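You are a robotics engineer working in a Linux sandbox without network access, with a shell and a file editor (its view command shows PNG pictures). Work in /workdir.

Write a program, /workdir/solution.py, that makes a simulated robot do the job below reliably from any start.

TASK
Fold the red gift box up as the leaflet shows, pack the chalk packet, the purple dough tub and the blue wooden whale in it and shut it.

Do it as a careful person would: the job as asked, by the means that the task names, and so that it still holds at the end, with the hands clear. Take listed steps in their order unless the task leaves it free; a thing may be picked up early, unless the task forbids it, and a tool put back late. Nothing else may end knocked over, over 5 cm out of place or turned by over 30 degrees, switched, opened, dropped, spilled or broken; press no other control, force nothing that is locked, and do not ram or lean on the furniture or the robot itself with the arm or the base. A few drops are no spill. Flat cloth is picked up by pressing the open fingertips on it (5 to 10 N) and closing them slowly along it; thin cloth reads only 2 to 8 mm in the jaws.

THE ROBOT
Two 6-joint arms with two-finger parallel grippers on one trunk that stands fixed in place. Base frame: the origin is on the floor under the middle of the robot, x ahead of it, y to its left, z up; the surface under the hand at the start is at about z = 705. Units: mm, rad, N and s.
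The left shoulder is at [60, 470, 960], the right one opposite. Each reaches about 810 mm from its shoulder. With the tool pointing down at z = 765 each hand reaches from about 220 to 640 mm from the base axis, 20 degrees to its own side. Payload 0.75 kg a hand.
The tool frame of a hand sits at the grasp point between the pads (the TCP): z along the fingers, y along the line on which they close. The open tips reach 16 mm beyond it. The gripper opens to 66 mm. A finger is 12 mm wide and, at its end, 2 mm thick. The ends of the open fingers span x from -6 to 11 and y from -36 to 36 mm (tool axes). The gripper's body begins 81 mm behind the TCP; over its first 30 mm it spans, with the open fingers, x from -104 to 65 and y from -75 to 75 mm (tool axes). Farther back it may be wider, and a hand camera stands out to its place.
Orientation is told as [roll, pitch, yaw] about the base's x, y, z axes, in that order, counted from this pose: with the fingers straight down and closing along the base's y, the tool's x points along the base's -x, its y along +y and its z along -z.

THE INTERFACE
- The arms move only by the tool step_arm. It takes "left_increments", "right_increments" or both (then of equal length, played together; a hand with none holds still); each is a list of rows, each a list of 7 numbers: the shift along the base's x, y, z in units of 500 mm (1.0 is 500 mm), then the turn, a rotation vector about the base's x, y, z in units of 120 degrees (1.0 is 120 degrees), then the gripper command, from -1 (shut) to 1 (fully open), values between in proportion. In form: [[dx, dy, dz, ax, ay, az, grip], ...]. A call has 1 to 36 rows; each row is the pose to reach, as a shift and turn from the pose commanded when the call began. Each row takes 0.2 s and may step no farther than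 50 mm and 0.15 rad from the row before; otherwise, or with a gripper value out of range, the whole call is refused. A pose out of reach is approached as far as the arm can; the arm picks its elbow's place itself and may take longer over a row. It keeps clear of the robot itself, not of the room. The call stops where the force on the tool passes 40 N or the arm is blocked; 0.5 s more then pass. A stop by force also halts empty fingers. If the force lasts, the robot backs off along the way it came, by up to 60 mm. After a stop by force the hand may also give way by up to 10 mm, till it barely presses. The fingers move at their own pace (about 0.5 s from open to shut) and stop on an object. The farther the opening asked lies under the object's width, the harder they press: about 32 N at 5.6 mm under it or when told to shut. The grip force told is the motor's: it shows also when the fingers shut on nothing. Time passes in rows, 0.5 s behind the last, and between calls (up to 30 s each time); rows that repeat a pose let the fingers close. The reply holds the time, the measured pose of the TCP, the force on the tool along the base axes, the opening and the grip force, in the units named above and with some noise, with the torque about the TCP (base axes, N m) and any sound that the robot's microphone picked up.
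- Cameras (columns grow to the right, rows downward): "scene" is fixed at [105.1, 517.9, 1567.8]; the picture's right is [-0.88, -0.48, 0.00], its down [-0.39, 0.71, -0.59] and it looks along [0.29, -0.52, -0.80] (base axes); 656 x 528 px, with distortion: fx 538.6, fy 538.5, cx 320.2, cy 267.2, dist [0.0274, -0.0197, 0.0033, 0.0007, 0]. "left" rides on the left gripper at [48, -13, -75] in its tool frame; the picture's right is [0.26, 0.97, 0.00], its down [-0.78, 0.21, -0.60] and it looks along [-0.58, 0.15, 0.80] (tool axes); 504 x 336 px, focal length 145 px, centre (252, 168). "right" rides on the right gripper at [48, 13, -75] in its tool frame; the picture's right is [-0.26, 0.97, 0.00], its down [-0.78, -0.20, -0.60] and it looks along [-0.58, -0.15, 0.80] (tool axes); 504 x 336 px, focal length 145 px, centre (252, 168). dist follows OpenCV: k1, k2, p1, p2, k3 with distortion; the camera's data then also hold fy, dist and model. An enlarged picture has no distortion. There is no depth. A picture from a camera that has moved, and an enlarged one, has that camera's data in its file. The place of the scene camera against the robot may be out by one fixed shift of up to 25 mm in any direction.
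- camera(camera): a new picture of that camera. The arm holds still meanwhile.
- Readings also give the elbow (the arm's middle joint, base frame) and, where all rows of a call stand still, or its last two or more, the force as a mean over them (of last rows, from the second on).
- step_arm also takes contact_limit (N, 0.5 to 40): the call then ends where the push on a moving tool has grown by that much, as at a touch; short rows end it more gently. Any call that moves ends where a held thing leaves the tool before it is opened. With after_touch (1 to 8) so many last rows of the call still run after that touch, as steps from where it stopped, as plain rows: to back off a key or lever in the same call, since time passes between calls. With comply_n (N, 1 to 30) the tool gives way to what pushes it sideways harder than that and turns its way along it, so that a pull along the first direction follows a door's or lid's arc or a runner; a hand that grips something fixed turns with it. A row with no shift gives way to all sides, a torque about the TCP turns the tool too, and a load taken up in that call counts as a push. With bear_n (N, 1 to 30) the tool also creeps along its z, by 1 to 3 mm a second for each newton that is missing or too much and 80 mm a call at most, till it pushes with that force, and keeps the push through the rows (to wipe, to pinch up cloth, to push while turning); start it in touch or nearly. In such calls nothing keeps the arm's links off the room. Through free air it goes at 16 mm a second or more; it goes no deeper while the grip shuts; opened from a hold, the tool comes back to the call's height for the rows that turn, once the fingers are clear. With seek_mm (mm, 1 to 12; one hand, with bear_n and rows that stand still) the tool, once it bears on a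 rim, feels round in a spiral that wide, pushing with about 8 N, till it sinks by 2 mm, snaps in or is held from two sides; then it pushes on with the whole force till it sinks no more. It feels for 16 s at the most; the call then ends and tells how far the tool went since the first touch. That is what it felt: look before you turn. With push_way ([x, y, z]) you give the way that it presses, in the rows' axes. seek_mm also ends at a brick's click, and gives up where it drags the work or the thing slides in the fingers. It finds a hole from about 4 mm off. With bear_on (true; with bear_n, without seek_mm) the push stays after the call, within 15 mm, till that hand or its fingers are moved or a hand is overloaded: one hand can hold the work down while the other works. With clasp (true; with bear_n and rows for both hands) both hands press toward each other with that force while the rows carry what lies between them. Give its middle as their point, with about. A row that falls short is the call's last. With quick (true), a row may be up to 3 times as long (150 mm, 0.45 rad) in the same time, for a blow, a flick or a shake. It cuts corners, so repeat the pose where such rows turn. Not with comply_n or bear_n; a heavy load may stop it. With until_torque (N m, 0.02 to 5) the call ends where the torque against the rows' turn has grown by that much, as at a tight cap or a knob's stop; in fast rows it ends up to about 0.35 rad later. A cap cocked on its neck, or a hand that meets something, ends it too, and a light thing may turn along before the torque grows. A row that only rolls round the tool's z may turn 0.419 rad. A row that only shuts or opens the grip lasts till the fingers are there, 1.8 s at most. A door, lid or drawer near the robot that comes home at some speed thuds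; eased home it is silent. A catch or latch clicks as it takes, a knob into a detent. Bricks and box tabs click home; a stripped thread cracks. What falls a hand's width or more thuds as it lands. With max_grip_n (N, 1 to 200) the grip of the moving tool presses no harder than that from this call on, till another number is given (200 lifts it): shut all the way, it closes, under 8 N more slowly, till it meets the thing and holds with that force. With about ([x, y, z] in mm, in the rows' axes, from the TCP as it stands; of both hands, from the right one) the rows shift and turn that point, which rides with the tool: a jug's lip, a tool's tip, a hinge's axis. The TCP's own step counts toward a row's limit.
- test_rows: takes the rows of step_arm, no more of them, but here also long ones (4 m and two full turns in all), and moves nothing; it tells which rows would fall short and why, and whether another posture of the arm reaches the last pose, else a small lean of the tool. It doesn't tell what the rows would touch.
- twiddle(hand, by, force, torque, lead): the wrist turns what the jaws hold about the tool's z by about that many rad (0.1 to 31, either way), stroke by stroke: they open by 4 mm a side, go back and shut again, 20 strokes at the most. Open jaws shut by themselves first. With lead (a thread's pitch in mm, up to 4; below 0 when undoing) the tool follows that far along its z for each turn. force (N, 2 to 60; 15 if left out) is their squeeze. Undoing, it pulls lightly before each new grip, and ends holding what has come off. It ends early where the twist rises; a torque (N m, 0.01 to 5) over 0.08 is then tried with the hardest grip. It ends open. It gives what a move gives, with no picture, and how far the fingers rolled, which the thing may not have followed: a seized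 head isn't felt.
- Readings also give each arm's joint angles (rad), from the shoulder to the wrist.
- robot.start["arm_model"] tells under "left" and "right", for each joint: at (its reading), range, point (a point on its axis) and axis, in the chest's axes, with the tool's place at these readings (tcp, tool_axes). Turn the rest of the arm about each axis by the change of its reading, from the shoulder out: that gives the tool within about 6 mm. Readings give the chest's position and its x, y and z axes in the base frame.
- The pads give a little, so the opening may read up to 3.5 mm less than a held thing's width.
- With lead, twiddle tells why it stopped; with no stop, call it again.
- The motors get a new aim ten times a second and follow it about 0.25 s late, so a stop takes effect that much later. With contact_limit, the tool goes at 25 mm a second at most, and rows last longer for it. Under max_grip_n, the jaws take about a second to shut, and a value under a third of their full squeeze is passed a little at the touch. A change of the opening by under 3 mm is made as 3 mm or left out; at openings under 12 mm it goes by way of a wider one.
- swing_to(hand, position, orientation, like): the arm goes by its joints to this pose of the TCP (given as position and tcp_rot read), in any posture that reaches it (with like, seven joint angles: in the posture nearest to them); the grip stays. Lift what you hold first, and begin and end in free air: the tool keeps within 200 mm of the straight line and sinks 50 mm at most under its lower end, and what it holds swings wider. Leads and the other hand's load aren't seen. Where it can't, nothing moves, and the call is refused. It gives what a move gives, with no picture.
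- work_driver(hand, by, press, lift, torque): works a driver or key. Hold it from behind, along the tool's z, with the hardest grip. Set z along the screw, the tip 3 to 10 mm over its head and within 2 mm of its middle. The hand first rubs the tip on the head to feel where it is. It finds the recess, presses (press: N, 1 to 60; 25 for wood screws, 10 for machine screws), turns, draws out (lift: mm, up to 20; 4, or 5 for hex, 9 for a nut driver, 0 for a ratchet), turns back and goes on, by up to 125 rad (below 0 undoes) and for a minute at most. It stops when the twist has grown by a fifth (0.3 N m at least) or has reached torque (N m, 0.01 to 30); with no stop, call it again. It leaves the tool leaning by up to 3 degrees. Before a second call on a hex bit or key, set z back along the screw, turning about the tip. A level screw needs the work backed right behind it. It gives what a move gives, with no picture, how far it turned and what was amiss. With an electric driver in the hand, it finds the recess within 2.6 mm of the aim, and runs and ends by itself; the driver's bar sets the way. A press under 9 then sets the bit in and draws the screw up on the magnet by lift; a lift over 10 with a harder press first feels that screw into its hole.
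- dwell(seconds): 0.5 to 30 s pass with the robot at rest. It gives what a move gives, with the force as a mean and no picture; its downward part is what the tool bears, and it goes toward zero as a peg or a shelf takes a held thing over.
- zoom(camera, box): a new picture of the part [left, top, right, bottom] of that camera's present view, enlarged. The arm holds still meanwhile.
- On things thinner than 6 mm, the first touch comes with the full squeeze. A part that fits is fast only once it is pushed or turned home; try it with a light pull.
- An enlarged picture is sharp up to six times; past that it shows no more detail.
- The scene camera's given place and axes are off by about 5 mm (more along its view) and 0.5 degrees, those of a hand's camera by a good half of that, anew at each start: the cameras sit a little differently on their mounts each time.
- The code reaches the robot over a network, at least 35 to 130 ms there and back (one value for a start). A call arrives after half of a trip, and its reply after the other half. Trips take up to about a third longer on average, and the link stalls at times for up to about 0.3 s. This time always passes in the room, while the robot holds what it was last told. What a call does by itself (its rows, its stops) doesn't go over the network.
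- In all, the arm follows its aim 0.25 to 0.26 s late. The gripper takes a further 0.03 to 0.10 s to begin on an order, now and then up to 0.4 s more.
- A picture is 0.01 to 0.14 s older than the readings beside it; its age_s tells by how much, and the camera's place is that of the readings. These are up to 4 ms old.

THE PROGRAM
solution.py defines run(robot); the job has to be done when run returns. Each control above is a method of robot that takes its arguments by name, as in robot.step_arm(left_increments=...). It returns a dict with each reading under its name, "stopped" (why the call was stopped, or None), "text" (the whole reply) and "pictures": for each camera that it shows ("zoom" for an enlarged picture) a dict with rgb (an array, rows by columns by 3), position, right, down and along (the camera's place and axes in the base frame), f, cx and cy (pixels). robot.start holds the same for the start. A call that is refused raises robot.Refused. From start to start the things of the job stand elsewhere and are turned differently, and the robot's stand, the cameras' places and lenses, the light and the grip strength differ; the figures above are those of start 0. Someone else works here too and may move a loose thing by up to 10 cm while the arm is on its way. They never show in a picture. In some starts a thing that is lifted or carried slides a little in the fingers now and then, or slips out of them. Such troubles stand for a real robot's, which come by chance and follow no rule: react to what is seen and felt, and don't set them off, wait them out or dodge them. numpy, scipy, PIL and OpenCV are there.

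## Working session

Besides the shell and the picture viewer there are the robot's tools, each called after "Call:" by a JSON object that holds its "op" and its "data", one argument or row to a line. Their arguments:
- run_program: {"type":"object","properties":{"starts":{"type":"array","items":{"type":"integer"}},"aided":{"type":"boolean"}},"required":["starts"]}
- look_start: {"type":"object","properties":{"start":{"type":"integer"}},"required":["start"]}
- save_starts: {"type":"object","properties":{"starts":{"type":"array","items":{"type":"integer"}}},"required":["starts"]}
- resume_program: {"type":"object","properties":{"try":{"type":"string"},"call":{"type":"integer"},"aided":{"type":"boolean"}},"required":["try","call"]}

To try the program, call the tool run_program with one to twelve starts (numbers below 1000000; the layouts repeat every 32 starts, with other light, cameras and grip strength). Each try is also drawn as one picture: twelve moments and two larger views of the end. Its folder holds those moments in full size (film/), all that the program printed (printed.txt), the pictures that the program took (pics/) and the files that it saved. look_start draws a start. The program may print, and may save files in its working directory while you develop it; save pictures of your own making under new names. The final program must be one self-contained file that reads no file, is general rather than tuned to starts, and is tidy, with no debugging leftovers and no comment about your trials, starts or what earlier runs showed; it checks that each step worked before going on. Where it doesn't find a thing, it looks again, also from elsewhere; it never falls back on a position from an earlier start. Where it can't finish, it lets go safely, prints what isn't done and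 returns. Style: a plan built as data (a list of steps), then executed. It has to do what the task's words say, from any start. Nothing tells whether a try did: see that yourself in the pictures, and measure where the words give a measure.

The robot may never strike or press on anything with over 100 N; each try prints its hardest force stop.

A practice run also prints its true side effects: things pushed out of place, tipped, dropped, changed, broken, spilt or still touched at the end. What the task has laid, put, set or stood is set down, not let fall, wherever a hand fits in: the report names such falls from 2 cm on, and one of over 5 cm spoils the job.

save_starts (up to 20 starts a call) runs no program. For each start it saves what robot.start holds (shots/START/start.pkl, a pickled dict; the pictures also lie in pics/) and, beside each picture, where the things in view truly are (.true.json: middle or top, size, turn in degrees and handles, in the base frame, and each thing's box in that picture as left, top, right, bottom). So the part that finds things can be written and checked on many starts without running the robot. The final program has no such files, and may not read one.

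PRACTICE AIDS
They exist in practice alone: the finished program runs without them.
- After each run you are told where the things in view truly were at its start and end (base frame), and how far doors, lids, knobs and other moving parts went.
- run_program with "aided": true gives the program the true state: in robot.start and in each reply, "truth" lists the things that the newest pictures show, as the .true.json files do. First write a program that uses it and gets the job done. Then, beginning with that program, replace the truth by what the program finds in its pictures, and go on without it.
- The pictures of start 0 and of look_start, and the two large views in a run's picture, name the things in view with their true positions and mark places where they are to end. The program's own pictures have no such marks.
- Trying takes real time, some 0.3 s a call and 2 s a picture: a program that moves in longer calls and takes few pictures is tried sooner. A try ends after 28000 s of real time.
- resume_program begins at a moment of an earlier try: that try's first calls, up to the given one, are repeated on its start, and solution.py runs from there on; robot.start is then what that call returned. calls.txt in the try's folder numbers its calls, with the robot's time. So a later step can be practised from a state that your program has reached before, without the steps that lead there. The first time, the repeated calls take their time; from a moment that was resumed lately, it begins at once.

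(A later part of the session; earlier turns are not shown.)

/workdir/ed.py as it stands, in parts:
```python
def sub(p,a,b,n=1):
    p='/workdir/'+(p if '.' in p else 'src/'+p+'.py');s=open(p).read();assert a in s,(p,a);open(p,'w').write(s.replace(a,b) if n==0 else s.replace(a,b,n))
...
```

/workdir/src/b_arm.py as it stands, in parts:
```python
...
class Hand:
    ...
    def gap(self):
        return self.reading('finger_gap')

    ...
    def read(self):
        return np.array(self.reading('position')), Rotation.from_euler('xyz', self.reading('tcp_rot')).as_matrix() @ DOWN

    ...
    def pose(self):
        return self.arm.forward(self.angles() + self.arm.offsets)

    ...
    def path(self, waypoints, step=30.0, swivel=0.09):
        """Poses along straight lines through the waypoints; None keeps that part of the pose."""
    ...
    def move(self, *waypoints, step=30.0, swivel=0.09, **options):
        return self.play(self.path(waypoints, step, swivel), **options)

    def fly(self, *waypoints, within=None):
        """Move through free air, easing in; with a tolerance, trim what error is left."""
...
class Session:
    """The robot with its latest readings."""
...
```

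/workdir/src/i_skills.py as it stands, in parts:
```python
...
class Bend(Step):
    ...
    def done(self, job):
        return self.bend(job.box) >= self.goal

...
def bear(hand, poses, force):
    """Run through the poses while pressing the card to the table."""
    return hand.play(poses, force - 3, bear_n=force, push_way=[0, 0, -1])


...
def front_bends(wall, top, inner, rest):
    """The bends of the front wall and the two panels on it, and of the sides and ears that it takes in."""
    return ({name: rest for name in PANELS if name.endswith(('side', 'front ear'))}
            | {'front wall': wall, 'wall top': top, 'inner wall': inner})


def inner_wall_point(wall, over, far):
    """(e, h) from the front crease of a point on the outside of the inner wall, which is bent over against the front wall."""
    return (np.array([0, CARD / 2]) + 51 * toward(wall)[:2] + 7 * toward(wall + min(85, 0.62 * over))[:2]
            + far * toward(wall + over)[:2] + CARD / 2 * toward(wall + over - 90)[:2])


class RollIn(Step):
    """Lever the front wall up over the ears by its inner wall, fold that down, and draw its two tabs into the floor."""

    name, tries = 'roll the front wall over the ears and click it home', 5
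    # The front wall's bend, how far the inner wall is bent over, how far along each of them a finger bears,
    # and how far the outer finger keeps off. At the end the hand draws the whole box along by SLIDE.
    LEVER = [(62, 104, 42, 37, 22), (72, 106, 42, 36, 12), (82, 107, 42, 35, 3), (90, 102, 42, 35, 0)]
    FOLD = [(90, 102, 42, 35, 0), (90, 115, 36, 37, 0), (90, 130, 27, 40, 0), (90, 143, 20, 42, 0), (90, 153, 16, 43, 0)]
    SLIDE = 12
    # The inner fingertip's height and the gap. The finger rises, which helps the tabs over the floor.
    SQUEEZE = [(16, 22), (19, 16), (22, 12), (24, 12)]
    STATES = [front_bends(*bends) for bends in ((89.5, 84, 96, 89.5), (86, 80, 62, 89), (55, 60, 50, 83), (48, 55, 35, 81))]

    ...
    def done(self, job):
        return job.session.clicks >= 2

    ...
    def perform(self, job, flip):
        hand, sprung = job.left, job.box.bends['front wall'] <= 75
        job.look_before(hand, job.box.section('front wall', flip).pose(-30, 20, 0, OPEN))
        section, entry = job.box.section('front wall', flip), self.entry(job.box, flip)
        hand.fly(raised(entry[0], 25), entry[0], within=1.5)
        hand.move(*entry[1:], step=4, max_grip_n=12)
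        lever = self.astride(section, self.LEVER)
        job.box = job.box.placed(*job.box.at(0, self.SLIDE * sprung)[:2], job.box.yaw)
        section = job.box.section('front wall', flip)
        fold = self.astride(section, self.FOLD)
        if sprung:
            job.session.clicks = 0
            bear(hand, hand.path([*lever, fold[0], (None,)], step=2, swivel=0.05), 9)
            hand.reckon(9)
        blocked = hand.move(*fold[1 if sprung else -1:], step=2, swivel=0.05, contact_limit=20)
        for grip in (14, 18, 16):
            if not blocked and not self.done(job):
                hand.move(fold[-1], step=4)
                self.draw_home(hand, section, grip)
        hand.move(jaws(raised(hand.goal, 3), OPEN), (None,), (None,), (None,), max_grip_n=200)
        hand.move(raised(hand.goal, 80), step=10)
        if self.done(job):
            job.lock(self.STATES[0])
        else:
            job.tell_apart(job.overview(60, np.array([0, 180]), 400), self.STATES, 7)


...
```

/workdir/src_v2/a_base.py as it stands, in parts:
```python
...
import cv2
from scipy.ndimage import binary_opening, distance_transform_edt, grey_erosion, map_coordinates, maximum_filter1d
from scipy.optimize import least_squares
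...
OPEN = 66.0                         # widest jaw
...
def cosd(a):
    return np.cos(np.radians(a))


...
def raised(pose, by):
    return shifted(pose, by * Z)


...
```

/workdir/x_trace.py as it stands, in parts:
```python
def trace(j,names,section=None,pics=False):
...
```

```bash
cd /workdir && cat src/j_pack.py src/k_shut.py src/g_eyes.py dev.py r.py full.py x_trace.py brief.sh mk.sh
```

```text
# ---------------------------------------------------------------- packing

PRESENTS = CHALK, TUB, WHALE


def about_z(degrees):
    return Rotation.from_euler('z', np.reshape(degrees, (-1, 1)), degrees=True).as_matrix().reshape(*np.shape(degrees), 3, 3)


def grasps_of(present):
    """Poses of the hand on a present, in the present's own axes, and how awkward each of them is."""
    poses, costs = [], []
    for flip, lean, roll in product((0, 180), (0, 18, -18, 35, -35), (0, 8, -8)):
        axes = turn(Z, flip) @ turn(Y, lean) @ turn(X, roll) @ DOWN
        height = 6 + 4 * abs(sind(lean)) + present.width / 2 * abs(sind(roll))
        poses.append(((present.grip_at, 0, height) - TIP * axes[:, 2], axes))
        costs.append(abs(lean) / 150 + abs(roll) / 20)
    return *stacked(poses), np.array(costs)


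def holding(spots, p, r):
    """The poses of a hand with the grasp (p, r) on a present at spots (x, y, z, yaw)."""
    turns = about_z(spots[..., 3])
    return spots[..., :3] + (turns @ p[..., None])[..., 0], turns @ r


def way_between(source, target, height):
    """Spots from a source up to a height, across, and down to a target."""
    change = target - source
    change[..., 3] = wrap(change[..., 3])
    way = source[..., None, :] + change[..., None, :] * np.array([0, 0, 0.25, 0.5, 0.75, 1, 1])[:, None]
    way[..., 1:-1, 2] = TABLE + height
    return way


class Pack(Step):
    """Put a present in its place in the box; if no hand reaches both, the right hand first sets it down for the left."""

    tries, GRIP, OVER_TRAY, OVER_WALL = 6, 9, 46, 68

    def __init__(self, present, slot, yaw):
        self.present, self.slot, self.yaw = present, slot, yaw
        self.name = f'pack the {present.name}'

    def slots(self, box):
        return np.array([(*box.at(*self.slot, CARD), box.yaw + self.yaw + half) for half in (0, 180)])

    def poses(self, box, flip):
        p, r, _ = grasps_of(self.present)
        pose = holding(self.slots(box)[int(flip > 0)], p[0], r[0])
        return [raised(pose, self.OVER_WALL), pose]

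    def eases(self, job, places, which):
        """The lid must not stand between the box and the tray."""
        facing = cosd(places.all[which, 2])
        return np.minimum(super().eases(job, places, which), 0.9 + 2 * facing)

    def beyond(self, job):
        """How far the present lies outside the part of the floor that the lid's flaps leave free."""
        corners = job.box.local(self.present.corners(*job.places[self.present.name]))[:, :2]
        return np.maximum((-79, -61) - corners, corners - (79, 74)).max()

    def done(self, job):
        return self.beyond(job) <= 0

    def will_do(self, job):
        return self.beyond(job) < 10

    def rate(self, job, hand, sources, targets, height):
        """How easily a hand takes the present from each source to each target with each grasp."""
        p, r, costs = grasps_of(self.present)
        p, r = holding(way_between(sources[:, None, None], targets[:, None], height), p[:, None], r[:, None])
        fingers = on_hand(FINGERS - np.sign(FINGERS) * Y * (OPEN - self.present.width - 8) / 2, p, r)
        body = on_hand(BODY, p, r)
        gaps = [job.room.clearance(body) / 25, job.box.distance(body) / 12, 0.4 + job.box.distance(fingers) / 12]
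        gaps += [0.3 + other.distance(fingers, *job.places[other.name]) / 15 for other in PRESENTS if other is not self.present]
        return np.min([np.minimum(hand.arm.margins(p, r) / 0.2, 1), *[gap.min((-1, -2)) for gap in gaps]], 0) - costs

    def halfway_spots(self, job):
        """Free spots on the table or in the tray, as near to both shoulders as may be."""
        room, points = job.room, level_grid(np.array([400, 0, TABLE]), 200, 20).reshape(-1, 3)
        free = room.in_tray(points, -52) | (room.clearance(points + 15 * Z) > 50) & (points[:, 0] > room.front + 60)
        free &= job.box.distance(points + 30 * Z) > 70
        for other in PRESENTS:
            free &= (other is self.present) | (other.distance(points, *job.places[other.name]) > 55)
        points = points[free]
        farther = np.hypot(points[:, 0] - job.left.arm.shoulder[0], np.abs(points[:, 1]) + job.left.arm.shoulder[1])
        return np.array([(*job.on_ground(point), yaw) for point in points[np.argsort(farther)[:16:2]] for yaw in range(0, 360, 30)])

    def choose(self, job):
        """The hand, grasp, source and target of the next carry, and its height."""
        place, yaw = job.places[self.present.name]
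        sources = np.array([(*place, yaw + more) for more in (range(0, 180, 30) if self.present is TUB else (0,))])
        slots, spots = self.slots(job.box), self.halfway_spots(job)
        options = [(hand, slots, self.OVER_WALL, self.rate(job, hand, sources, slots, self.OVER_WALL)) for hand in (job.left, job.right)]
        if max(option[3].max() for option in options) < 0.5 and len(spots):
            onward = self.rate(job, job.left, spots, slots, self.OVER_WALL).max((1, 2))[:, None]
            first = self.rate(job, job.right, sources, spots, self.OVER_TRAY)
            options.append((job.right, spots, self.OVER_TRAY, 0.8 * np.minimum(first, onward) + 0.1 * (first + onward) - 0.15))
        hand, targets, height, eases = max(options, key=lambda option: option[3].max())
        source, target, grasp = np.unravel_index(eases.argmax(), eases.shape)
        if eases.max() < -0.7:
            raise Failed('it lies where no hand can take it')
        return hand, [part[grasp] for part in grasps_of(self.present)[:2]], sources[source], targets[target], height

    def pick(self, job, hand, grasp, spot):
        """Close in on the present by sight and grip it. Gives the spot where it was."""
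        present = self.present
        job.make_way_for(hand)
        job.approach(hand, hand.arm.pulled_in(raised(holding(spot, *grasp), 110)))
        for _ in range(2):
            seen = present.find(hand.view(spot[:3] + block((-75, 75), (-75, 75), 0, 20)), spot[:3], 24)
            turned = seen and (seen[1] - spot[3] + present.symmetry / 2) % present.symmetry - present.symmetry / 2
            if not seen or abs(turned) > 30:
                raise Failed(f'the {present.name} is not where it was')
            spot = np.r_[seen[0], spot[3] + turned * (present is not TUB)]
            hand.fly(raised(holding(spot, *grasp), 38), within=1.5)
        if hand.move(holding(spot, *grasp), step=4, contact_limit=16) and hand.pose()[0][2] > holding(spot, *grasp)[0][2] + 6:
            raise Failed('the hand met something on its way down')
        hand.move((None, None, 0), *[(None,)] * 4, max_grip_n=self.GRIP)
        if abs(hand.gap - present.width) > 8:
            raise Failed(f'the hand has missed the {present.name}')
        return spot

    def perform(self, job, variant):
        present = self.present
        job.find(present)
        if self.done(job):
            return
        hand, grasp, source, target, height = self.choose(job)
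        way = list(zip(*holding(way_between(self.pick(job, hand, grasp, source), target, height), *grasp)))
        stopped = hand.move(*way[1:-1], (None,), step=14, swivel=0.07, carrying=True) or \
            hand.move(raised(way[-1], 14), step=6, carrying=True)
        job.places[present.name] = job.on_ground(fingertips(hand.pose())), target[3]
        if stopped or hand.gap < present.width - 10:
            raise Failed(f'the {present.name} has not come along')
        hand.move(raised(way[-1], -2), step=1.5, contact_limit=9)
        hand.move(jaws(hand.pose(), hand.gap + 9), (None,), (None,))
        hand.move(raised(hand.goal, 75), step=12)
        job.find(present)
        job.park(job.right)
# ---------------------------------------------------------------- shutting

class Shut(Step):
    """The left hand swings the lid over and presses it home; the right one steadies the box and then steers the flap into it."""

    name, variants, moving = 'shut the lid', list(product((0, 180), (0, 30, -30))), offspring('lid')
    # The bends of the back wall and the lid, and the lean of the left hand.
    OVER = [(60, 12, 62), (75, 14, 62), (88, 17, 58), (89, 40, 50), (89, 58, 45)]
    HOME = [(88, 85, 36), (89, 89, 30), (90, 91, 28)]
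    # The right fingertip's e and h from the front crease, and its lean.
    STEADY, RISE = [(22, 70, 42), (20, 42, 42), (CARD + 3, 42, 42)], [(26, 55, 45), (30, 135, 55), (14, 135, 55)]
    # The left hand's course as above, with the right fingertip's e and h.
    STEER = [(89, 58, 45, 14, 135), (89, 58, 45, -10, 110), (88, 64, 45, -14, 96), (87, 70, 45, -17, 82),
             (87, 75, 45, -20, 72), (87, 79, 43, -21, 68), (87, 82, 42, -12, 68)]
    # The bends of the back wall, the lid and its flap when shut, and when more and more open.
    STATES = [dict(zip(('back wall', 'lid', 'lid flap'), bends))
              for bends in ((88, 92, 88), (86, 82, 92), (85, 73, 85), (82, 64, 75), (78, 57, 75), (70, 45, 75))]

    def __init__(self):
        self.misses, self.shut = 0, False

    def on_lid(self, box, flip, wall, lid, lean):
        back = box.section('back wall')
        axes = tool(heading(back.out) + flip, heading(back.out), lean)
        return back.point(*lid_point(wall, lid, 105)) - (TIP + 2) * axes[:, 2], axes, 40

    def in_front(self, box, slant, e, h, lean=55):
        front = box.section('front wall')
        axes = tool(heading(front.out) + slant + 180, heading(front.out) + slant, lean)
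        return front.point(e, h) - TIP * axes[:, 2], axes, 0

    def swing_over(self, box, flip):
        """The left hand's way from behind the lid, as it stands, till the wings are in the box."""
        wall, lid = box.bends['back wall'], box.bends['lid']
        ahead = [at for at in self.OVER[:-1] if sum(at[:2]) > wall + lid] + self.OVER[-1:]
        first = self.on_lid(box, flip, wall, lid, ahead[0][2])
        clear = (25 + 40 * max(0, cosd(wall + lid))) * box.axes[:, 1] + 25 * max(0, -cosd(wall + lid)) * Z
        return [shifted(first, clear), first, *[self.on_lid(box, flip, *at) for at in ahead]]

    def tracks(self, job, variant):
        flip, slant = variant
        return {job.left: self.swing_over(job.box, flip) + [self.on_lid(job.box, flip, *self.HOME[-1])],
                job.right: [self.in_front(job.box, slant, *at) for at in self.STEADY + self.RISE + [self.STEER[-2][3:]]]}

    def done(self, job):
        return self.shut

    def perform(self, job, variant):
        (flip, slant), left, right = variant, job.left, job.right
        behind, over = partial(self.on_lid, job.box, flip), self.swing_over(job.box, flip)
        job.park(left)
        job.look_before(right, self.in_front(job.box, slant, *self.STEADY[-1]))
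        in_front = partial(self.in_front, job.box, slant)
        right.fly(*[in_front(*at) for at in self.STEADY], within=1.5)
        job.approach(left, over[0])
        left.move(*over[1:], (None,), step=5)
        right.move(*[in_front(*at) for at in self.RISE], step=8)
        rows = between_rows(self.STEER, 6) - (0, 0, 0, 3 * self.misses, 0)
        stopped = play_together({left: [behind(*row[:3]) for row in rows], right: [in_front(*row[3:]) for row in rows]},
                                contact_limit=16)
        right.move(in_front(20, 85), in_front(28, 150), step=8)
        if not stopped:
            left.move(*[behind(*at) for at in self.HOME], (None,), (None,), step=2, contact_limit=12)
        left.move(raised(shifted(left.goal, 20 * job.box.axes[:, 1]), 110), step=8)
        job.park(right)
        self.misses += 1
        self.inspect(job)

    def inspect(self, job):
        """See from the side, by its outline, how far the lid stands open."""
        middle = job.box.at(0, 0, 60)
        job.look_at(job.left, middle, (0, 90, 180, -90), 320, 45)
        bends, share = job.tell_apart(job.left.view(middle + block((-150, 150), (-150, 150), -60, 90)), self.STATES, 4)
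        self.shut = job.surveyed = bends is self.STATES[0] and share > 0.6

# ---------------------------------------------------------------- looking

def lookout(hand, point, yaws, distance, least_lean=0):
    """The most upright pose from which the hand camera sees a point past the fingers, with its rows along y turned by a yaw."""
    arm, lens = hand.arm, hand.lens
    tcp, axes = arm.forward(lens['angles'])
    eye = (lens['position'] - tcp + distance * unit(lens['along'] - 0.53 * lens['down'])) @ axes
    twist, home = 90 - heading(lens['right'] @ axes), heading(arm.shoulder - point)
    for lean in range(least_lean, 70, 5):
        poses = [(point - r @ eye, r) for r in (tool(yaw - twist, home, lean) for yaw in yaws)]
        best = max(poses, key=lambda pose: arm.margin([pose]))
        if arm.margin([best]) > 0.2:
            return best
    raise Failed('a place to look at is out of reach')


def calibration_poses(arm, point):
    """Poses of many kinds from which the hand sees a point on the table."""
    home, poses = heading(arm.shoulder - point), []
    for distance, yaw, lean_to, lean in [(260, 0, 0, 5), (160, 60, 60, 22), (140, 100, -40, 12), (130, 25, 180, 15),
                                         (130, -45, -70, 28), (120, -90, 120, 12), (110, -20, 20, 30)]:
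        for more in range(0, 60, 5):
            r = tool(0, home, more) @ DOWN @ tool(home + 180 + yaw, home + lean_to, lean)
            if arm.margin([(point - distance * r[:, 2], r)]) > 0.15 and -r[2, 2] * distance > 85:
                poses.append((point - distance * r[:, 2], r))
                break
    return poses


def calibrate(arm, pictures, box, trust):
    """Find the arm's joint offsets from pictures of the flat blank, whose place is known to trust (mm).

    Gives the blank and the number of pictures that agree."""
    spread = np.r_[np.radians([1.5, 1.5, 1.5, 2, 2.5, 2]), trust, trust, trust / 5]
    first = np.r_[np.zeros(6), box.origin[:2], box.yaw]
    arm.mount, x, views = find_mount(arm, pictures), first, {}

    def misfit(x):
        origin, axes, rows = np.r_[x[6:8], TABLE], turn(Z, x[8]), [(x - first) / spread]
        for angles, p, r, weight in views.values():
            true_p, true_r = arm.forward(angles + x[:6])
            rows.append(weight @ np.r_[origin + axes @ p - true_p, np.degrees(log_rot(axes @ r @ true_r.T))])
        return np.concatenate(rows)

    for index in [*range(len(pictures))] * 2:
        cam, guess = arm.camera(pictures[index], x[:6]), box.placed(*x[6:])
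        if len(views) < 2:
            guess = locate_box(guess, cam, 80, guess.yaw + np.arange(-8, 9, 2))[0]
        seen, doubt, share = fit_box(guess, cam, [12, 12, 12, 3, 3, 2], {})
        p, r = arm.forward(cam['angles'] + x[:6])
        views.pop(index, None)
        if share > 0.35:
            lever = np.eye(6)
            lever[:3, 3:] = np.radians(np.cross(np.eye(3), p - seen.origin)).T
            noise = lever @ doubt @ lever.T * 4 + np.diag([1.2, 1.2, 1.2, 0.3, 0.3, 0.3]) ** 2
            views[index] = cam['angles'], (p - seen.origin) @ seen.axes, seen.axes.T @ r, np.linalg.inv(np.linalg.cholesky(noise))
            x = least_squares(misfit, x, loss='soft_l1').x
    arm.offsets = x[:6]
    return box.placed(*x[6:]), int(np.sum(np.linalg.norm(misfit(x)[9:].reshape(-1, 6), axis=1) < 5))



# ---- development harness
import pickle, os, sys
np.set_printoptions(precision=1,suppress=True,linewidth=200)
_LOG=[]
def log(*a):
    if not _LOG: _LOG.append(open('log.txt','w'))
    print(*a,file=_LOG[0],flush=True)
class _P(pickle.Pickler):
    def persistent_id(s,o):
        if isinstance(o,type) and o.__module__==Session.__module__: return o.__name__
        if o is DEV.get('robot',0): return 'ROBOT'
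class _U(pickle.Unpickler):
    def persistent_load(s,n): return DEV['robot'] if n=='ROBOT' else globals()[n]
DEV={'truth':{},'fresh':set(),'calls':0}
def _note(r):
    if r.get('truth'): DEV['fresh']=set()
    for t in r.get('truth',[]) or []:
        k=t['name'].replace('red gift box','').strip() or 'box';DEV['truth'][k]=t;DEV['fresh'].add(k)
_call0=Session.call
def _call(s,name,**kw):
    DEV['calls']+=1
    r=_call0(s,name,**kw);_note(r)
    if 'left_position' in r:
        s.last={k:v for k,v in r.items() if k not in('pictures','truth')}
        extra=[l for l in r['text'].split('\n') if not re.match(r'(time|(left|right)(_position|_tcp_rot|_ft_force|_wrist_torque|_finger_gap|_gripper_force|_joint|_elbow|_mean force| joints)|chest|stopped|truth|stops so far)',l) and l.strip()]
        st=r['stopped'] and r['stopped'].replace('the force on the tool ','').split('(the read')[0].replace('the commanded pose is now the measured one','C=M').replace('(left hand): ','').replace('stopped in ','')
        if extra or (st and 'as much as' not in st): log('  call',DEV['calls'],name,st,extra or '')
    return r
Session.call=_call
def mark(job,tag=''):
    os.makedirs('st',exist_ok=True)
    if job.room is not None and job.room.clear.dtype!='f4': job.room.clear=job.room.clear.astype('f4')
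    room,job.room=job.room,None
    if room is not None and not os.path.exists('st/room.pkl'): _P(open('st/room.pkl','wb')).dump(room)
    _P(open('st/%d.pkl'%DEV['calls'],'wb')).dump((job,{k:v for k,v in DEV.items() if k!='robot'}));job.room=room;log('== mark',DEV['calls'],tag)
def restore(robot,f):
    DEV['robot']=robot;job,d=_U(open('/workdir/runs/'+f+'.pkl','rb')).load();DEV.update(d);_note(robot.start)
    job.room=_U(open('/workdir/runs/'+f.split('/')[0]+'/st/room.pkl','rb')).load();return job
def begin(robot): DEV['robot']=robot;_note(robot.start)
def truebox():
    truth=DEV['truth'];b=truth['box'];c=np.array(b['centre'])
    M={'back wall':(0,76.6),'front wall':(0,-76.6),'right side':(91.5,0),'left side':(-91.5,0)}
    F={'lid':(0,127.6),'lid flap':(0,270.7),'right lid wing':(87,199.3),'left lid wing':(-87,199.3)}
    if all(abs(truth[k]['now'])<2 for k in('lid','back wall') if k in truth): M.update(F)
    A=[(0,0)];B=[c[:2]]
    for k,v in M.items():
        if k in DEV['fresh']: A+=[v];B+=[truth[k]['pivot'][:2]]
    A=np.array(A)@[1,1j];B=np.array(B)@[1,1j]
    r=np.sum((B-B.mean())*np.conj(A-A.mean()))+5000*np.exp(1j*np.radians(b['yaw']));r/=abs(r);t=B.mean()-r*A.mean()
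    return Box([t.real,t.imag,705],turn(Z,np.degrees(np.angle(r))),{k:truth[k]['now'] for k in PANELS if k in truth})
def short(k): return ''.join(w[0] for w in k.split())
def tstate():
    T=DEV['truth'];b=T['box']
    return ' '.join('%s=%.0f'%(short(k),t['now']) for k,t in sorted(T.items()) if k in PANELS and k in DEV['fresh'] and abs(t['now'])>0.9)+' @%d,%d,%d y%d t%d'%(*b['centre'],b['yaw'],b['tilt'])+('' if 'box' in DEV['fresh'] else ' STALE')
_fit0=fit_box
def fit_box(*a):
    r=_fit0(*a);DEV['share']=r[2];return r
_refit0=Job.refit
def _refit(j,box,cam,spread,least):
    before=dict(j.doubts);prior=j.box;ok=_refit0(j,box,cam,spread,least);kind='S' if spread[0]>3 else 'l'
    os.makedirs('looks',exist_ok=True);T=truebox() if 'box' in DEV['truth'] else None
    pickle.dump(dict(cam={k:v for k,v in cam.items() if k!='red'},truth=T and T.__dict__,fresh=set(DEV['fresh']),prior=prior.__dict__,doubts=before,kind=kind,got=j.box.__dict__),open('looks/%03d.pkl'%DEV['calls'],'wb'))
    b=j.box;out=[]
    for k in PANELS:
        t=T.bends[k] if T and k in DEV['fresh'] else None
        if before.get(k,0)>6.5 or t is not None and abs(t-b.bends[k])>5: out.append('%s=%.0f/%s'%(short(k),b.bends[k],'?' if t is None else '%.0f'%t))
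    log(' ',kind,DEV['calls'],'%.2f'%DEV['share'],'' if ok else 'REJECT','%d,%d/%d'%(*b.origin[:2],b.yaw),T and (b.origin-T.origin).round().astype(int),*out,('TILT %d'%DEV['truth']['box']['tilt'] if T and DEV['truth']['box']['tilt']>2 else ''))
    return ok
Job.refit=_refit
_room0=Job.make_room
def _room(j,step,later):
    try: v=_room0(j,step,later)
    except Failed as e: log(' ROOM',e);raise
    P=Places(j.box,j.room,False);log(' try',v,'ease %.1f'%step.eases(j,P,[P.here]).max(),*(np.round(step.course(j.box)[1])[[0,-1],0] if isinstance(step,Crease) else ()));return v
Job.make_room=_room
_move0=Job.move_box
def _move(j,route): log(' move',route[0].round(),route[-1].round(),len(route));_move0(j,route)
Job.move_box=_move
_go0=Job.let_go
def _go(j): log(' MISHAP',DEV['calls'],sys.exc_info()[1]);_go0(j)
Job.let_go=_go
def work(j,first=0,last=None):
    plan=make_plan(DEV.setdefault("box0",j.box))
    for i in range(first,last or len(plan)):
        mark(j,'%d %s t%d'%(i,plan[i].name,j.session.last['time']))
        try: j.carry_out(plan[i],plan[i+1:])
        except Failed as e: log('FAILED',e);break
    else: mark(j,'end')
    if 'box' in DEV['truth']: log(tstate())
_choose0=Pack.choose
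def _choose(s,j):
    r=_choose0(s,j);z=r[1][1][:,2];log(' carry',r[0].name,'lean %.0f roll %.0f'%(np.degrees(np.arcsin(z[0])),np.degrees(np.arcsin(z[1]))),r[2].round(),r[3].round());return r
Pack.choose=_choose
_pf0=Present.find
def _pf(s,cam,centre,reach,allowed=None):
    r=_pf0(s,cam,centre,reach,allowed);t=DEV['truth'].get(s.name) if s.name in DEV['fresh'] else None
    if reach>30 or not r: log('  f',DEV['calls'],short(s.name),reach,r and (r[0][:2].round(),round(r[1])),t and ((np.array(t['centre'])-(r[0] if r else 0)).round(),round(t['yaw']),round(t['tilt'])))
    return r
Present.find=_pf
_insp0=Shut.inspect
def _insp(s,j):
    global fit_box
    keep,got=fit_box,[]
    def spy(box,cam,*a): r=keep(box,cam,*a);got.append((r[2],cam));return r
    prior=j.box;fit_box=spy
    try: _insp0(s,j)
    finally: fit_box=keep
    T=truebox() if 'box' in DEV['truth'] else None;os.makedirs('looks',exist_ok=True)
    pickle.dump(dict(cam={k:v for k,v in got[0][1].items() if k!='red'},truth=T and T.__dict__,prior=prior.__dict__,got=j.box.__dict__,kind='I'),open('looks/I%03d.pkl'%DEV['calls'],'wb'))
    log(' inspect',DEV['calls'],*['%.2f'%g[0] for g in got],s.shut,T and tstate())
Shut.inspect=_insp
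_tell0=Job.tell_apart
def _tell(s,cam,states,doubt):
    r=_tell0(s,cam,states,doubt);log(' told',states.index(r[0]),'%.2f'%r[1],'box' in DEV['truth'] and tstate());return r
Job.tell_apart=_tell
def run(robot):
    j=restore(robot,'090_start27/st/432')
    N='front wall','wall top','inner wall','left front ear','right front ear'
    trace(j,N);work(j,11,12)
def run(robot):
    begin(robot);j=Job(robot)
    try: j.look_round()
    except Failed as e: log('FAILED',e);return
    work(j)
    j.let_go();j.park(j.left)
def trace(j,names,section=None,pics=False):
    base=Session.call
    def call(s,name,**kw):
        r=base(s,name,**kw)
        if name in('step_arm','swing_to') and DEV.get('trace',1):
            h=j.left
            if fingertips(h.pose())[2]>705+70: return r
            sec=section or j.box.section('front wall');T=DEV['truth'];b=T['box']
            p,R=h.pose();tip=sec.local(fingertips((p,R)))
            log(' ',DEV['calls'],name[:2],'tips',tip.round(),'gap %.0f sq %.0f'%(h.gap,h.squeeze),'F',np.round(h.reading('ft_force')),' '.join('%s=%.0f'%(short(k),T[k]['now']) for k in names if k in DEV['fresh']),'@%d,%d,%d t%d'%(*b['centre'],b['tilt']),'STOP'*bool(r['stopped']))
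            if pics: base(s,'camera',camera='scene')
        return r
    Session.call=call
#!/bin/bash
# brief.sh RUN [from] : one line a step, with the panel's estimate/truth after each look
python3 - "$@" <<'P'
import sys,glob,re
for d in sorted(glob.glob('/workdir/runs/%s*'%sys.argv[1])):
    print('####',d.split('/')[-1]);out=[];key=None;first=int(sys.argv[2]) if len(sys.argv)>2 else 0;on=first==0
    for l in open(d+'/log.txt'):
        l=re.sub(r' +',' ',l.strip())
        m=re.match(r'== mark (\d+) (\d+) (.*) t(\d+)',l)
        if m:
            on=int(m[2])>=first;name=m[3].replace('fold the ','');key=''.join(w[0] for w in name.split());keys=[key]+(['iw'] if key=='wt' else [])
            if m[3].startswith('roll') or m[3].startswith('click'): keys=['fw','wt','iw']
            if on: out.append('\n%s@%s %s:'%(m[2],m[1],key[:5]))
        elif not on or key is None:
            if on and ('FAIL' in l or 'REJ' in l): out.append(l[:60])
        elif re.match(r'[Sl] \d',l):
            t=l.split();v=[x.split('=')[1] if len(keys)==1 else x for x in t if x.split('=')[0] in keys]
            if 'REJECT' in l: out.append('REJ'+t[0]+t[2])
            elif t[0]=='S': out.append(','.join(v) or '.')
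            if 'TILT' in l: out.append('TILT')
        elif l.startswith('try'): out.append('|'+re.sub(r'try (.*) ease (\S+).*',r'e\2',l))
        elif l.startswith('move'): out.append('>'+','.join(re.findall(r'-?\d+',l.split('] [')[1])[:3]))
        elif l.startswith('call'):
            out.append('~' if 'left the tool' in l else '['+re.sub(r'call (\d+) \w+ (None )?',r'\1 ',l).replace('passed its limit at ','')[:70]+']')
        elif l.startswith('f '): out.append('f' if 'None' not in l.split('(')[0] else 'f-')
        elif l.startswith('carry'): out.append(' '.join(l.split()[1:6]))
        elif l.startswith('== mark'): out.append('\n'+l[8:])
        elif 'None' not in l: out.append('{'+l[:170]+'}')
    print(' '.join(out).replace(' \n','\n').strip())
    p=[l for l in open(d+'/printed.txt').read().splitlines() if l.strip()]
    if p: print('PRINTED',p[-3:])
P
#!/bin/bash
cd /workdir; cat src/[a-x]_*.py dev.py "$@" > solution.py; python3 -m py_compile solution.py
```

```bash
cd /workdir && ls runs | tail -8; ls runs/097_start27; grep -n "class RollIn" -A75 runs/097_start27/solution.py 2>/dev/null | head -100; cat runs/097_start27/log.txt | head -60
```

```text
092_start27
093_start27
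094_start27
095_start27
096_start27
097_start27
098_start27
099_start27
calls.txt
film
film.png
log.txt
looks
pics
printed.txt
solution.py
st
1351:class RollIn(Step):
1352-    """Lever the front wall up over the ears by its inner wall, fold that down, and draw its two tabs into the floor."""
1353-
1354-    name, tries = 'roll the front wall over the ears and click it home', 5
1355-    # The front wall's bend, and how far the inner wall is bent over.
1356-    LEVER = [(70, 106), (82, 108)]
1357-    # How far the inner wall is bent over, how far along it the inner finger bears, and the roll.
1358-    FOLD = [(104, 40, -18), (115, 40, -12), (130, 41, -6), (143, 43, 0), (153, 44, 4)]
1359-    # The inner fingertip's height and the gap. The finger rises, which helps the tabs over the floor.
1360-    SQUEEZE = [(14, 22), (17, 16), (20, 12), (24, 12)]
1361-    STATES = [front_bends(*bends) for bends in ((89.5, 84, 96, 89.5), (86, 80, 62, 89), (55, 60, 45, 82), (48, 55, 35, 81))]
1362-
1363-    def __init__(self):
1364-        self.doubled = False
1365-
1366-    def lever(self, box, flip):
1367-        section, wall = box.section('front wall', flip), box.bends['front wall']
1368-        if wall > 75:
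1369-            return [section.pose(-50, h, 0, OPEN) for h in (85, 70, 45, 20)]
1370-        over = min(box.bends['wall top'] + box.bends['inner wall'], 150 - wall)
1371-        bends = [(wall, at) for at in np.linspace(over - 22, 160 - wall, 6)] + self.LEVER
1372-        return [section.pose(*inner_wall_point(*at), -12, OPEN) for at in bends]
1373-
1374-    def fold(self, section):
1375-        tips = [(*inner_wall_point(90, over, far), roll) for over, far, roll in self.FOLD]
1376-        return [section.pose(e, h, roll, -e / cosd(roll)) for e, h, roll in tips]
1377-
1378-    def poses(self, box, flip):
1379-        return self.lever(box, flip) + self.fold(box.section('front wall', flip))
1380-
1381-    def done(self, job):
1382-        return job.session.clicks >= 2
1383-
1384-    def will_do(self, job):
1385-        return self.doubled and job.box.bends['front wall'] > 82
1386-
1387-    def fold_over(self, hand, lever, fold):
1388-        """True once the inner wall is down. The ears may be dragged under it; then a lift lets them spring out again."""
1389-        hand.move(*lever[1:-2], step=3)
1390-        bear(hand, hand.path([*lever[-2:], (None,)], step=2), 5)
1391-        for _ in range(3):
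1392-            if not hand.move(*fold, step=2, swivel=0.05, contact_limit=18):
1393-                return True
1394-            hand.move(raised(fold[0], 12), (None,), step=3, swivel=0.05)
1395-        return False
1396-
1397-    def squeeze(self, hand, section):
1398-        """True once the two walls lie together."""
1399-        for _ in range(3):
1400-            for h, gap in self.SQUEEZE:
1401-                hand.move(jaws(section.pose(2 - gap, h, 8, gap), max(0, gap - 12)), (None,), step=2, max_grip_n=200)
1402-            hand.move(jaws(section.pose(-8.5, 24, 0, 10), 0), (None,), step=2, swivel=0.05)
1403-            if hand.gap < 11:
1404-                return True
1405-            hand.move((None, None, hand.gap + 6), (None,), section.pose(-32, 13, 4, 32), step=3)
1406-        return False
1407-
1408-    def perform(self, job, flip):
1409-        hand, sprung = job.left, job.box.bends['front wall'] <= 75
1410-        job.look_before(hand, job.box.section('front wall', flip).pose(-30, 20, 0, OPEN))
1411-        section, lever = job.box.section('front wall', flip), self.lever(job.box, flip)
1412-        hand.fly(raised(lever[0], 25), lever[0], within=1.5)
1413-        if sprung:
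1414-            job.session.clicks = 0
1415-            down = self.fold_over(hand, lever, self.fold(section))
1416-        else:
1417-            down = not hand.move(*lever, self.fold(section)[-1], step=5, contact_limit=18)
1418-        self.doubled = down and self.squeeze(hand, section)
1419-        for grip in (14, 18, 11):
1420-            if self.doubled and not self.done(job):
1421-                hand.move(section.pose(-13, 28, -4, 19), step=8)
1422-                hand.move((None, None, 0), (None,), (None,), max_grip_n=grip)
1423-                bear(hand, [hand.goal] * 14, 29)
1424-                hand.move(jaws(raised(hand.pose(), 3), 19), (None,), (None,))
1425-        hand.move((None, None, min(OPEN, hand.gap + 14)), (None,), max_grip_n=200)
1426-        hand.move(raised(hand.goal, 75))
== mark 432 11 roll the front wall over the ears and click it home t802
  433 sw tips [-178.  357.] gap 66 sq 0 F [-1. -0. -1.] fw=51 iw=28 lfe=81 rfe=79 @406,341,707 t0
  S 435 0.95  414,346/177 [8 5 1] iw=5/28 lfe=61/81 
 try 1 ease 1.9
  436 sw tips [  2. 134.] gap 66 sq 0 F [0. 0. 1.] fw=51 iw=28 lfe=81 rfe=79 @406,341,707 t0
  437 st tips [  4. 129.] gap 66 sq 0 F [0. 0. 1.] fw=51 iw=28 lfe=81 rfe=79 @406,341,707 t0
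  l 439 0.98  414,343/177 [8 2 1] iw=6/28 lfe=61/81 
  440 st tips [63. 79.] gap 66 sq 0 F [ 1. -2.  1.] fw=51 iw=28 lfe=81 rfe=79 @406,341,707 t0
  441 st tips [63. 78.] gap 66 sq 0 F [-1.  0.  0.] fw=51 iw=28 lfe=81 rfe=79 @406,341,707 t0
  442 st tips [61. 78.] gap 66 sq 0 F [-0. -0.  1.] fw=51 iw=28 lfe=81 rfe=79 @406,341,707 t0
  443 st tips [63. 78.] gap 66 sq 0 F [-2. -1.  0.] fw=51 iw=28 lfe=81 rfe=79 @406,341,707 t0
  444 st tips [25. 59.] gap 66 sq 0 F [-2.  1.  6.] fw=53 iw=38 lfe=81 rfe=81 @406,341,707 t0
  445 st tips [-6. 46.] gap 66 sq 0 F [0. 1. 4.] fw=84 iw=38 lfe=120 rfe=125 @406,341,706 t0
  call 446 step_arm row 18 the held thing left the tool; C=M 
  446 st tips [-20.  26.] gap 35 sq 0 F [-0. -1.  2.] fw=88 iw=54 lfe=89 rfe=90 @407,333,706 t0
  447 st tips [-15.  23.] gap 28 sq 2 F [-3. -0.  3.] fw=88 iw=58 lfe=90 rfe=90 @406,337,706 t0
  448 st tips [-14.  23.] gap 20 sq 33 F [-3. -1.  8.] fw=90 iw=74 lfe=90 rfe=90 @406,335,707 t0
  449 st tips [-6. 25.] gap 12 sq 22 F [ 2. -1.  2.] fw=90 iw=106 lfe=90 rfe=90 @405,339,707 t0
  450 st tips [-5. 25.] gap 9 sq 27 F [ 1. -1.  1.] fw=90 iw=109 lfe=90 rfe=90 @404,339,707 t0
  451 st tips [-4. 28.] gap 9 sq 26 F [ 2. -0. -2.] fw=90 iw=110 lfe=90 rfe=90 @403,340,709 t2
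  452 st tips [-4. 27.] gap 8 sq 24 F [ 4. -0. -2.] fw=90 iw=113 lfe=90 rfe=90 @402,340,709 t1
  453 st tips [-4. 30.] gap 18 sq 2 F [ 2.  0. -2.] fw=88 iw=94 lfe=90 rfe=90 @402,345,708 t1
  454 st tips [-4. 30.] gap 12 sq 13 F [-1.  0.  0.] fw=89 iw=100 lfe=90 rfe=90 @401,342,708 t1
  455 st tips [-5.  3.] gap 14 sq 12 F [ 0. -1. 20.] fw=89 iw=102 lfe=90 rfe=90 @400,342,706 t0
  call 456 step_arm row 3 passed its limit at 46 N  
  456 st tips [-5.  2.] gap 19 sq 0 F [-1.  0.  4.] fw=89 iw=102 lfe=90 rfe=90 @402,341,706 t0
  457 st tips [-2. 28.] gap 19 sq 1 F [ 2. -0. -2.] fw=89 iw=96 lfe=90 rfe=90 @401,348,726 t4
  458 st tips [-3. 28.] gap 15 sq 16 F [ 0. -0.  0.] fw=89 iw=100 lfe=90 rfe=90 @399,345,726 t4
  459 st tips [-2.  2.] gap 14 sq 16 F [-7.  2. 25.] fw=89 iw=102 lfe=90 rfe=90 @391,346,706 t0
  call 460 step_arm row 3 passed its limit at 44 N  
  460 st tips [-2.  2.] gap 20 sq 0 F [-1. -0.  7.] fw=89 iw=102 lfe=90 rfe=90 @392,344,706 t0
  461 st tips [-2. 29.] gap 19 sq 2 F [ 0. -0. -2.] fw=89 iw=95 lfe=90 rfe=90 @401,347,727 t4
  462 st tips [-4. 29.] gap 16 sq 9 F [ 2. -0. -0.] fw=89 iw=97 lfe=90 rfe=90 @400,345,727 t4
  call 463 step_arm row 7 passed its limit at 41 N  
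  463 st tips [-2.  2.] gap 16 sq 9 F [-1. -0.  5.] fw=89 iw=98 lfe=90 rfe=90 @390,347,706 t0
  464 st tips [-2.  7.] gap 18 sq 2 F [ 2.  0. -2.] fw=89 iw=95 lfe=90 rfe=90 @390,348,710 t1
  465 st tips [-3.  7.] gap 33 sq 0 F [ 1. -1.  0.] fw=88 iw=82 lfe=89 rfe=89 @391,354,706 t0
  466 st tips [ 1. 83.] gap 32 sq 1 F [ 0. -1. -2.] fw=88 iw=85 lfe=89 rfe=90 @395,358,767 t11
  467 st tips [ -2. 139.] gap 32 sq 2 F [ 1. -1. -2.] fw=88 iw=84 lfe=89 rfe=89 @395,360,811 t20
  call 468 step_arm None ['heard: thud']
  468 st tips [ -3. 139.] gap 66 sq 0 F [0. 0. 1.] fw=54 iw=61 lfe=84 rfe=85 @395,362,707 t0
  469 sw tips [-178.  336.] gap 66 sq 0 F [ 0. -0. -1.] iw=61 lfe=84 rfe=85 @395,362,707 t0
 told 2 0.93 iw=61 lbe=72 lfe=84 ls=85 rbe=76 rfe=85 rs=87 @395,362,707 y176 t0
  472 sw tips [-183.  350.] gap 66 sq 0 F [ 2. -1.  1.] fw=54 iw=61 lfe=84 rfe=85 @395,362,707 t0
  S 474 0.94  403,367/176 [8 5 2] fw=54/? wt=68/52 iw=44/61 rs=88/87 rfe=82/85 ls=86/85 lfe=82/84 
 try 1 ease 3.6
  475 sw tips [  2. 129.] gap 66 sq 0 F [ 1. -0.  1.] fw=54 wt=52 iw=61 lfe=84 rfe=85 @395,362,707 t0
  l 477 0.90  403,366/176 [8 4 0] wt=69/52 iw=44/61 rfe=82/85 lfe=81/84 
  478 st tips [38. 76.] gap 66 sq 0 F [0. 1. 0.] fw=54 wt=52 iw=61 lfe=84 rfe=85 @395,362,707 t0
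  479 st tips [38. 75.] gap 66 sq 0 F [1. 1. 1.] fw=54 wt=52 iw=61 lfe=84 rfe=85 @395,362,707 t0
  480 st tips [36. 75.] gap 66 sq 0 F [ 0.  0. -0.] fw=54 wt=52 iw=61 lfe=84 rfe=85 @395,362,707 t0
  481 st tips [18. 59.] gap 66 sq 0 F [1. 1. 1.] fw=54 wt=52 iw=61 lfe=84 rfe=85 @395,362,707 t0
  482 st tips [-4. 42.] gap 66 sq 0 F [1. 2. 7.] fw=73 wt=52 iw=66 lfe=105 rfe=88 @395,362,706 t0
  483 st tips [-24.  39.] gap 47 sq 30 F [ 1. -1.  0.] fw=56 wt=14 iw=105 lfe=87 rfe=87 @398,334,707 t0
  484 st tips [-22.  55.] gap 50 sq 10 F [ 0. -0. -2.] fw=48 wt=28 iw=86 lfe=82 rfe=84 @398,336,717 t4
  485 st tips [-23.  39.] gap 47 sq 30 F [0. 0. 1.] fw=56 wt=12 iw=105 lfe=90 rfe=86 @396,337,707 t0
  486 st tips [-22.  56.] gap 49 sq 11 F [ 0.  0. -2.] fw=48 wt=28 iw=87 lfe=82 rfe=84 @401,335,718 t3
  487 st tips [-22.  38.] gap 47 sq 32 F [ 1. -0.  0.] fw=55 wt=14 iw=106 lfe=87 rfe=87 @398,336,707 t0
  488 st tips [-22.  55.] gap 48 sq 0 F [ 1.  0. -2.] fw=51 wt=31 iw=62 lfe=81 rfe=84 @397,330,707 t0
  489 st tips [-22.  54.] gap 62 sq 0 F [ 2.  1. -0.] fw=51 wt=31 iw=62 lfe=81 rfe=84 @397,330,707 t0
```

```bash
cd /workdir && python3 - <<'P'
from ed import sub
f='src/i_skills.py'
s=open(f).read()
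a=s.index('    # The front wall\'s bend, how far the inner wall is bent over, how far along each')
b=s.index('    def done(self, job):\n        return job.session.clicks')
s=s[:a]+'''    # The front wall's bend, and how far the inner wall is bent over.
    LEVER = [(70, 106), (83, 108)]
    # How far the inner wall is bent over, how far along it the inner finger bears, and the roll.
    FOLD = [(104, 37, -18), (115, 38, -12), (130, 40, -6), (143, 42, 0), (153, 44, 4)]
    # The inner fingertip's height and the gap. The finger rises, which helps the tabs over the floor.
    SQUEEZE = [(16, 22), (19, 16), (22, 12), (24, 12)]
    STATES = [front_bends(*bends) for bends in ((89.5, 84, 96, 89.5), (86, 80, 62, 89), (55, 60, 50, 83), (48, 55, 35, 81))]

    def __init__(self):
        self.doubled = False

    def lever(self, box, flip):
        """The way onto the inner wall, which presses it on the ears; or round it, if it is down already."""
        section, wall = box.section('front wall', flip), box.bends['front wall']
        if wall > 75:
            return [section.pose(-50, h, 0, OPEN) for h in (85, 70, 45, 20)]
        over = min(box.bends['wall top'] + box.bends['inner wall'], 150 - wall)
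        bends = [(wall, at) for at in np.linspace(over - 22, 160 - wall, 6)] + self.LEVER
        return [section.pose(*inner_wall_point(*at, 36), -12, OPEN) for at in bends]

    def fold(self, section):
        """The way on from there, with the outer finger behind the front wall."""
        tips = [(*inner_wall_point(90, over, far), roll) for over, far, roll in self.FOLD]
        return [section.pose(e, h, roll, -e / cosd(roll)) for e, h, roll in tips]

    def poses(self, box, flip):
        return self.lever(box, flip) + self.fold(box.section('front wall', flip))

'''+s[b:]
a=s.index("        section, entry = job.box.section('front wall', flip), self.entry")
b=s.index("        for grip in (14, 18, 16):")
s=s[:a]+'''        section, lever = job.box.section('front wall', flip), self.lever(job.box, flip)
        fold = self.fold(section)
        hand.fly(raised(lever[0], 25), lever[0], within=1.5)
        hand.move(*lever[1:6], step=3, max_grip_n=30)
        if sprung:
            job.session.clicks = 0
            bear(hand, hand.path([*lever[6:], (None,)], step=2), 6)
        blocked = hand.move(*fold[0 if sprung else -1:], step=2, swivel=0.05, contact_limit=20)
'''+s[b:]
open(f,'w').write(s)
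sub('src/a_base.py','binary_opening, ','')
P
cat > x_rtrace.py <<'P'
_perf0=RollIn.perform
def _perf(s,j,v):
    base=Session.call
    trace(j,('front wall','wall top','inner wall','left front ear','right front ear'))
    try: _perf0(s,j,v)
    finally: Session.call=base
RollIn.perform=_perf
P
./mk.sh x_trace.py r.py; cat lg.sh
```

```text
#!/bin/bash
# lg.sh [grep -v pattern] : the last run's log, condensed
R=$(ls -d /workdir/runs/* | tail -1); echo $R; sed 's/  */ /g; s/\[ /[/g; s/ \]/]/g' $R/log.txt | grep -Ev "${1:-^ (S|l|try) }" | cut -c1-${2:-200}; grep -v '^$' $R/printed.txt | tail -5 | cut -c1-200
```

Call:
{"op": "resume_program", "data": {
  "try": "090_start27",
  "call": 432,
  "aided": true
}}

```text
start 27: the program ran to its end; ended at 845 s after 25 calls; force stops 0; side effects: none; picture: runs/100_start27/film.png
truly, at the start (base frame, mm): red gift box middle [463.0, 394.0, 706.0], turned -179.0 degrees; chalk packet middle [521.0, -107.0, 720.0], turned -94.0 degrees; red gift box inside top [463.0, 393.0, 708.0], turned -179.0 degrees; purple dough tub middle [435.0, -104.0, 725.0], turned -99.0 degrees; blue wooden whale middle [355.0, -77.0, 720.0], turned -107.0 degrees; red gift box right back ear middle [349.0, 290.0, 706.0], turned to 0.0 degrees (shut 90.0, open 0.0); red gift box right lid wing middle [361.0, 190.0, 706.0], turned to 0.0 degrees (shut 90.0, open 0.0); red gift box back wall middle [465.0, 292.0, 706.0], turned to -0.0 degrees (shut 90.0, open 0.0); red gift box lid middle [467.0, 195.0, 706.0], turned to 0.0 degrees (shut 90.0, open 0.0); red gift box right side middle [346.0, 392.0, 706.0], turned to 0.0 degrees (shut 90.0, open 0.0); tray of presents middle [436.0, -94.0, 712.0], turned -99.0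 degrees; red gift box lid flap middle [469.0, 103.0, 706.0], turned to 0.0 degrees (shut 90.0, open 0.0); red gift box left lid wing middle [574.0, 194.0, 706.0], turned to 0.0 degrees (shut 90.0, open 0.0); red gift box left back ear middle [582.0, 295.0, 706.0], turned to 0.0 degrees (shut 90.0, open 0.0); red gift box left side middle [581.0, 397.0, 706.0], turned to 0.0 degrees (shut 90.0, open 0.0); red gift box right front ear middle [344.0, 494.0, 706.0], turned to -0.0 degrees (shut 90.0, open 0.0)
truly, at the end (base frame, mm): red gift box middle [404.0, 333.0, 706.0], turned 177.0 degrees; chalk packet middle [520.0, -108.0, 720.0], turned -92.0 degrees; red gift box inside top [404.0, 332.0, 708.0], turned 177.0 degrees; purple dough tub middle [434.0, -107.0, 725.0], turned -97.0 degrees; blue wooden whale middle [353.0, -81.0, 720.0], turned -106.0 degrees; red gift box right back ear middle [336.0, 256.0, 732.0], turned to 76.3 degrees (shut 90.0, open 0.0); red gift box left back ear middle [465.0, 248.0, 733.0], turned to 72.2 degrees (shut 90.0, open 0.0); red gift box back wall middle [399.0, 231.0, 707.0], turned to 0.0 degrees (shut 90.0, open 0.0); red gift box wall top middle [408.0, 407.0, 758.0], turned to 82.6 degrees (shut 90.0, open 0.0); red gift box right side middle [312.0, 338.0, 732.0], turned to 89.2 degrees (shut 90.0, open 0.0); red gift box left side middle [496.0, 329.0, 732.0], turned to 88.8 degrees (shut 90.0, open 0.0); red gift box lid middle [395.0, 134.0, 706.0], turned to -0.0 degrees (shut 90.0, open 0.0); red gift box inner wall middle [407.0, 403.0, 733.0], turned to 96.6 degrees (shut 90.0, open 0.0); red gift box right lid wing middle [288.0, 136.0, 707.0], turned to 0.1 degrees (shut 90.0, open 0.0); red gift box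 front wall middle [408.0, 410.0, 732.0], turned to 89.5 degrees (shut 90.0, open 0.0); red gift box right front ear middle [345.0, 410.0, 732.0], turned to 89.6 degrees (shut 90.0, open 0.0)
truly, parts that move: red gift box right back ear turns from 90 (shut) to 0 (open) degrees: 0 at the start, 0 to 76.6 on the way, 76.3 at the end; red gift box right lid wing turns from 90 (shut) to 0 (open) degrees: 0 at the start, 0 to 0.1 on the way, 0.1 at the end; red gift box back wall turns from 90 (shut) to 0 (open) degrees: -0 at the start, -1.2 to 1.9 on the way, 0 at the end; red gift box lid turns from 90 (shut) to 0 (open) degrees: 0 at the start, -0.3 to 0.1 on the way, -0 at the end; red gift box right side turns from 90 (shut) to 0 (open) degrees: 0 at the start, 0 to 91.2 on the way, 89.2 at the end; red gift box lid flap turns from 90 (shut) to 0 (open) degrees: 0 at the start, 0 to 0 on the way, 0 at the end; red gift box left lid wing turns from 90 (shut) to 0 (open) degrees: 0 at the start, 0 to 0.2 on the way, 0.2 at the end; red gift box left back ear turns from 90 (shut) to 0 (open) degrees: 0 at the start, 0 to 72.5 on the way, 72.2 at the end
```

```bash
cd /workdir && ./lg.sh zzz | cut -c1-150 | head -50
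```

```text
/workdir/runs/100_start27
== mark 432 11 roll the front wall over the ears and click it home t802
 S 435 0.95 414,346/177 [8 5 1] iw=5/28 lfe=61/81 
 try 1 ease 1.9
 l 439 0.99 414,343/177 [8 3 1] iw=6/28 lfe=61/81 
 441 st tips [28. 55.] gap 66 sq 0 F [-2. 2. 11.] fw=56 iw=38 lfe=82 rfe=85 @407,341,707 t0 
 442 st tips [-3. 45.] gap 66 sq 0 F [1. 1. 6.] fw=85 iw=39 lfe=123 rfe=127 @406,340,706 t0 
 443 st tips [-16. 19.] gap 28 sq 1 F [-1. -2. 4.] fw=89 iw=60 lfe=90 rfe=90 @407,336,706 t0 
 444 st tips [-15. 18.] gap 28 sq 1 F [2. -1. 4.] fw=89 iw=59 lfe=90 rfe=90 @406,337,706 t0 
 445 st tips [-14. 22.] gap 22 sq 33 F [-3. -0. 6.] fw=90 iw=72 lfe=90 rfe=90 @408,337,708 t1 
 446 st tips [-6. 22.] gap 10 sq 14 F [3. -1. -0.] fw=90 iw=110 lfe=90 rfe=90 @406,339,708 t1 
 447 st tips [-5. 22.] gap 9 sq 28 F [1. -1. -0.] fw=90 iw=109 lfe=90 rfe=90 @404,339,708 t1 
 448 st tips [-3. 24.] gap 9 sq 28 F [1. -1. -2.] fw=90 iw=109 lfe=90 rfe=90 @404,342,709 t2 
 449 st tips [-3. 22.] gap 8 sq 25 F [2. -1. -2.] fw=90 iw=112 lfe=90 rfe=90 @404,342,709 t0 
 450 st tips [-3. 22.] gap 8 sq 25 F [2. -0. -2.] fw=90 iw=112 lfe=90 rfe=90 @405,340,715 t4 
 call 451 step_arm None ['heard: click, click']
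 451 st tips [-4. 2.] gap 9 sq 13 F [-6. 2. 34.] fw=90 iw=98 lfe=90 rfe=90 @403,340,707 t0 
 452 st tips [-4. 3.] gap 66 sq 0 F [-1. 0. -0.] fw=90 iw=97 lfe=90 rfe=90 @404,333,706 t0 
 S 457 0.99 412,337/177 [8 4 0] 
== mark 457 end
fw=90 iw=97 lbe=72 ls=89 rbe=76 rfe=90 rs=89 wt=83 @404,333,706 y177 t0
```

```bash
cd /workdir && ./mk.sh x_trace.py x_rtrace.py full.py
```

```text
(no output)
```

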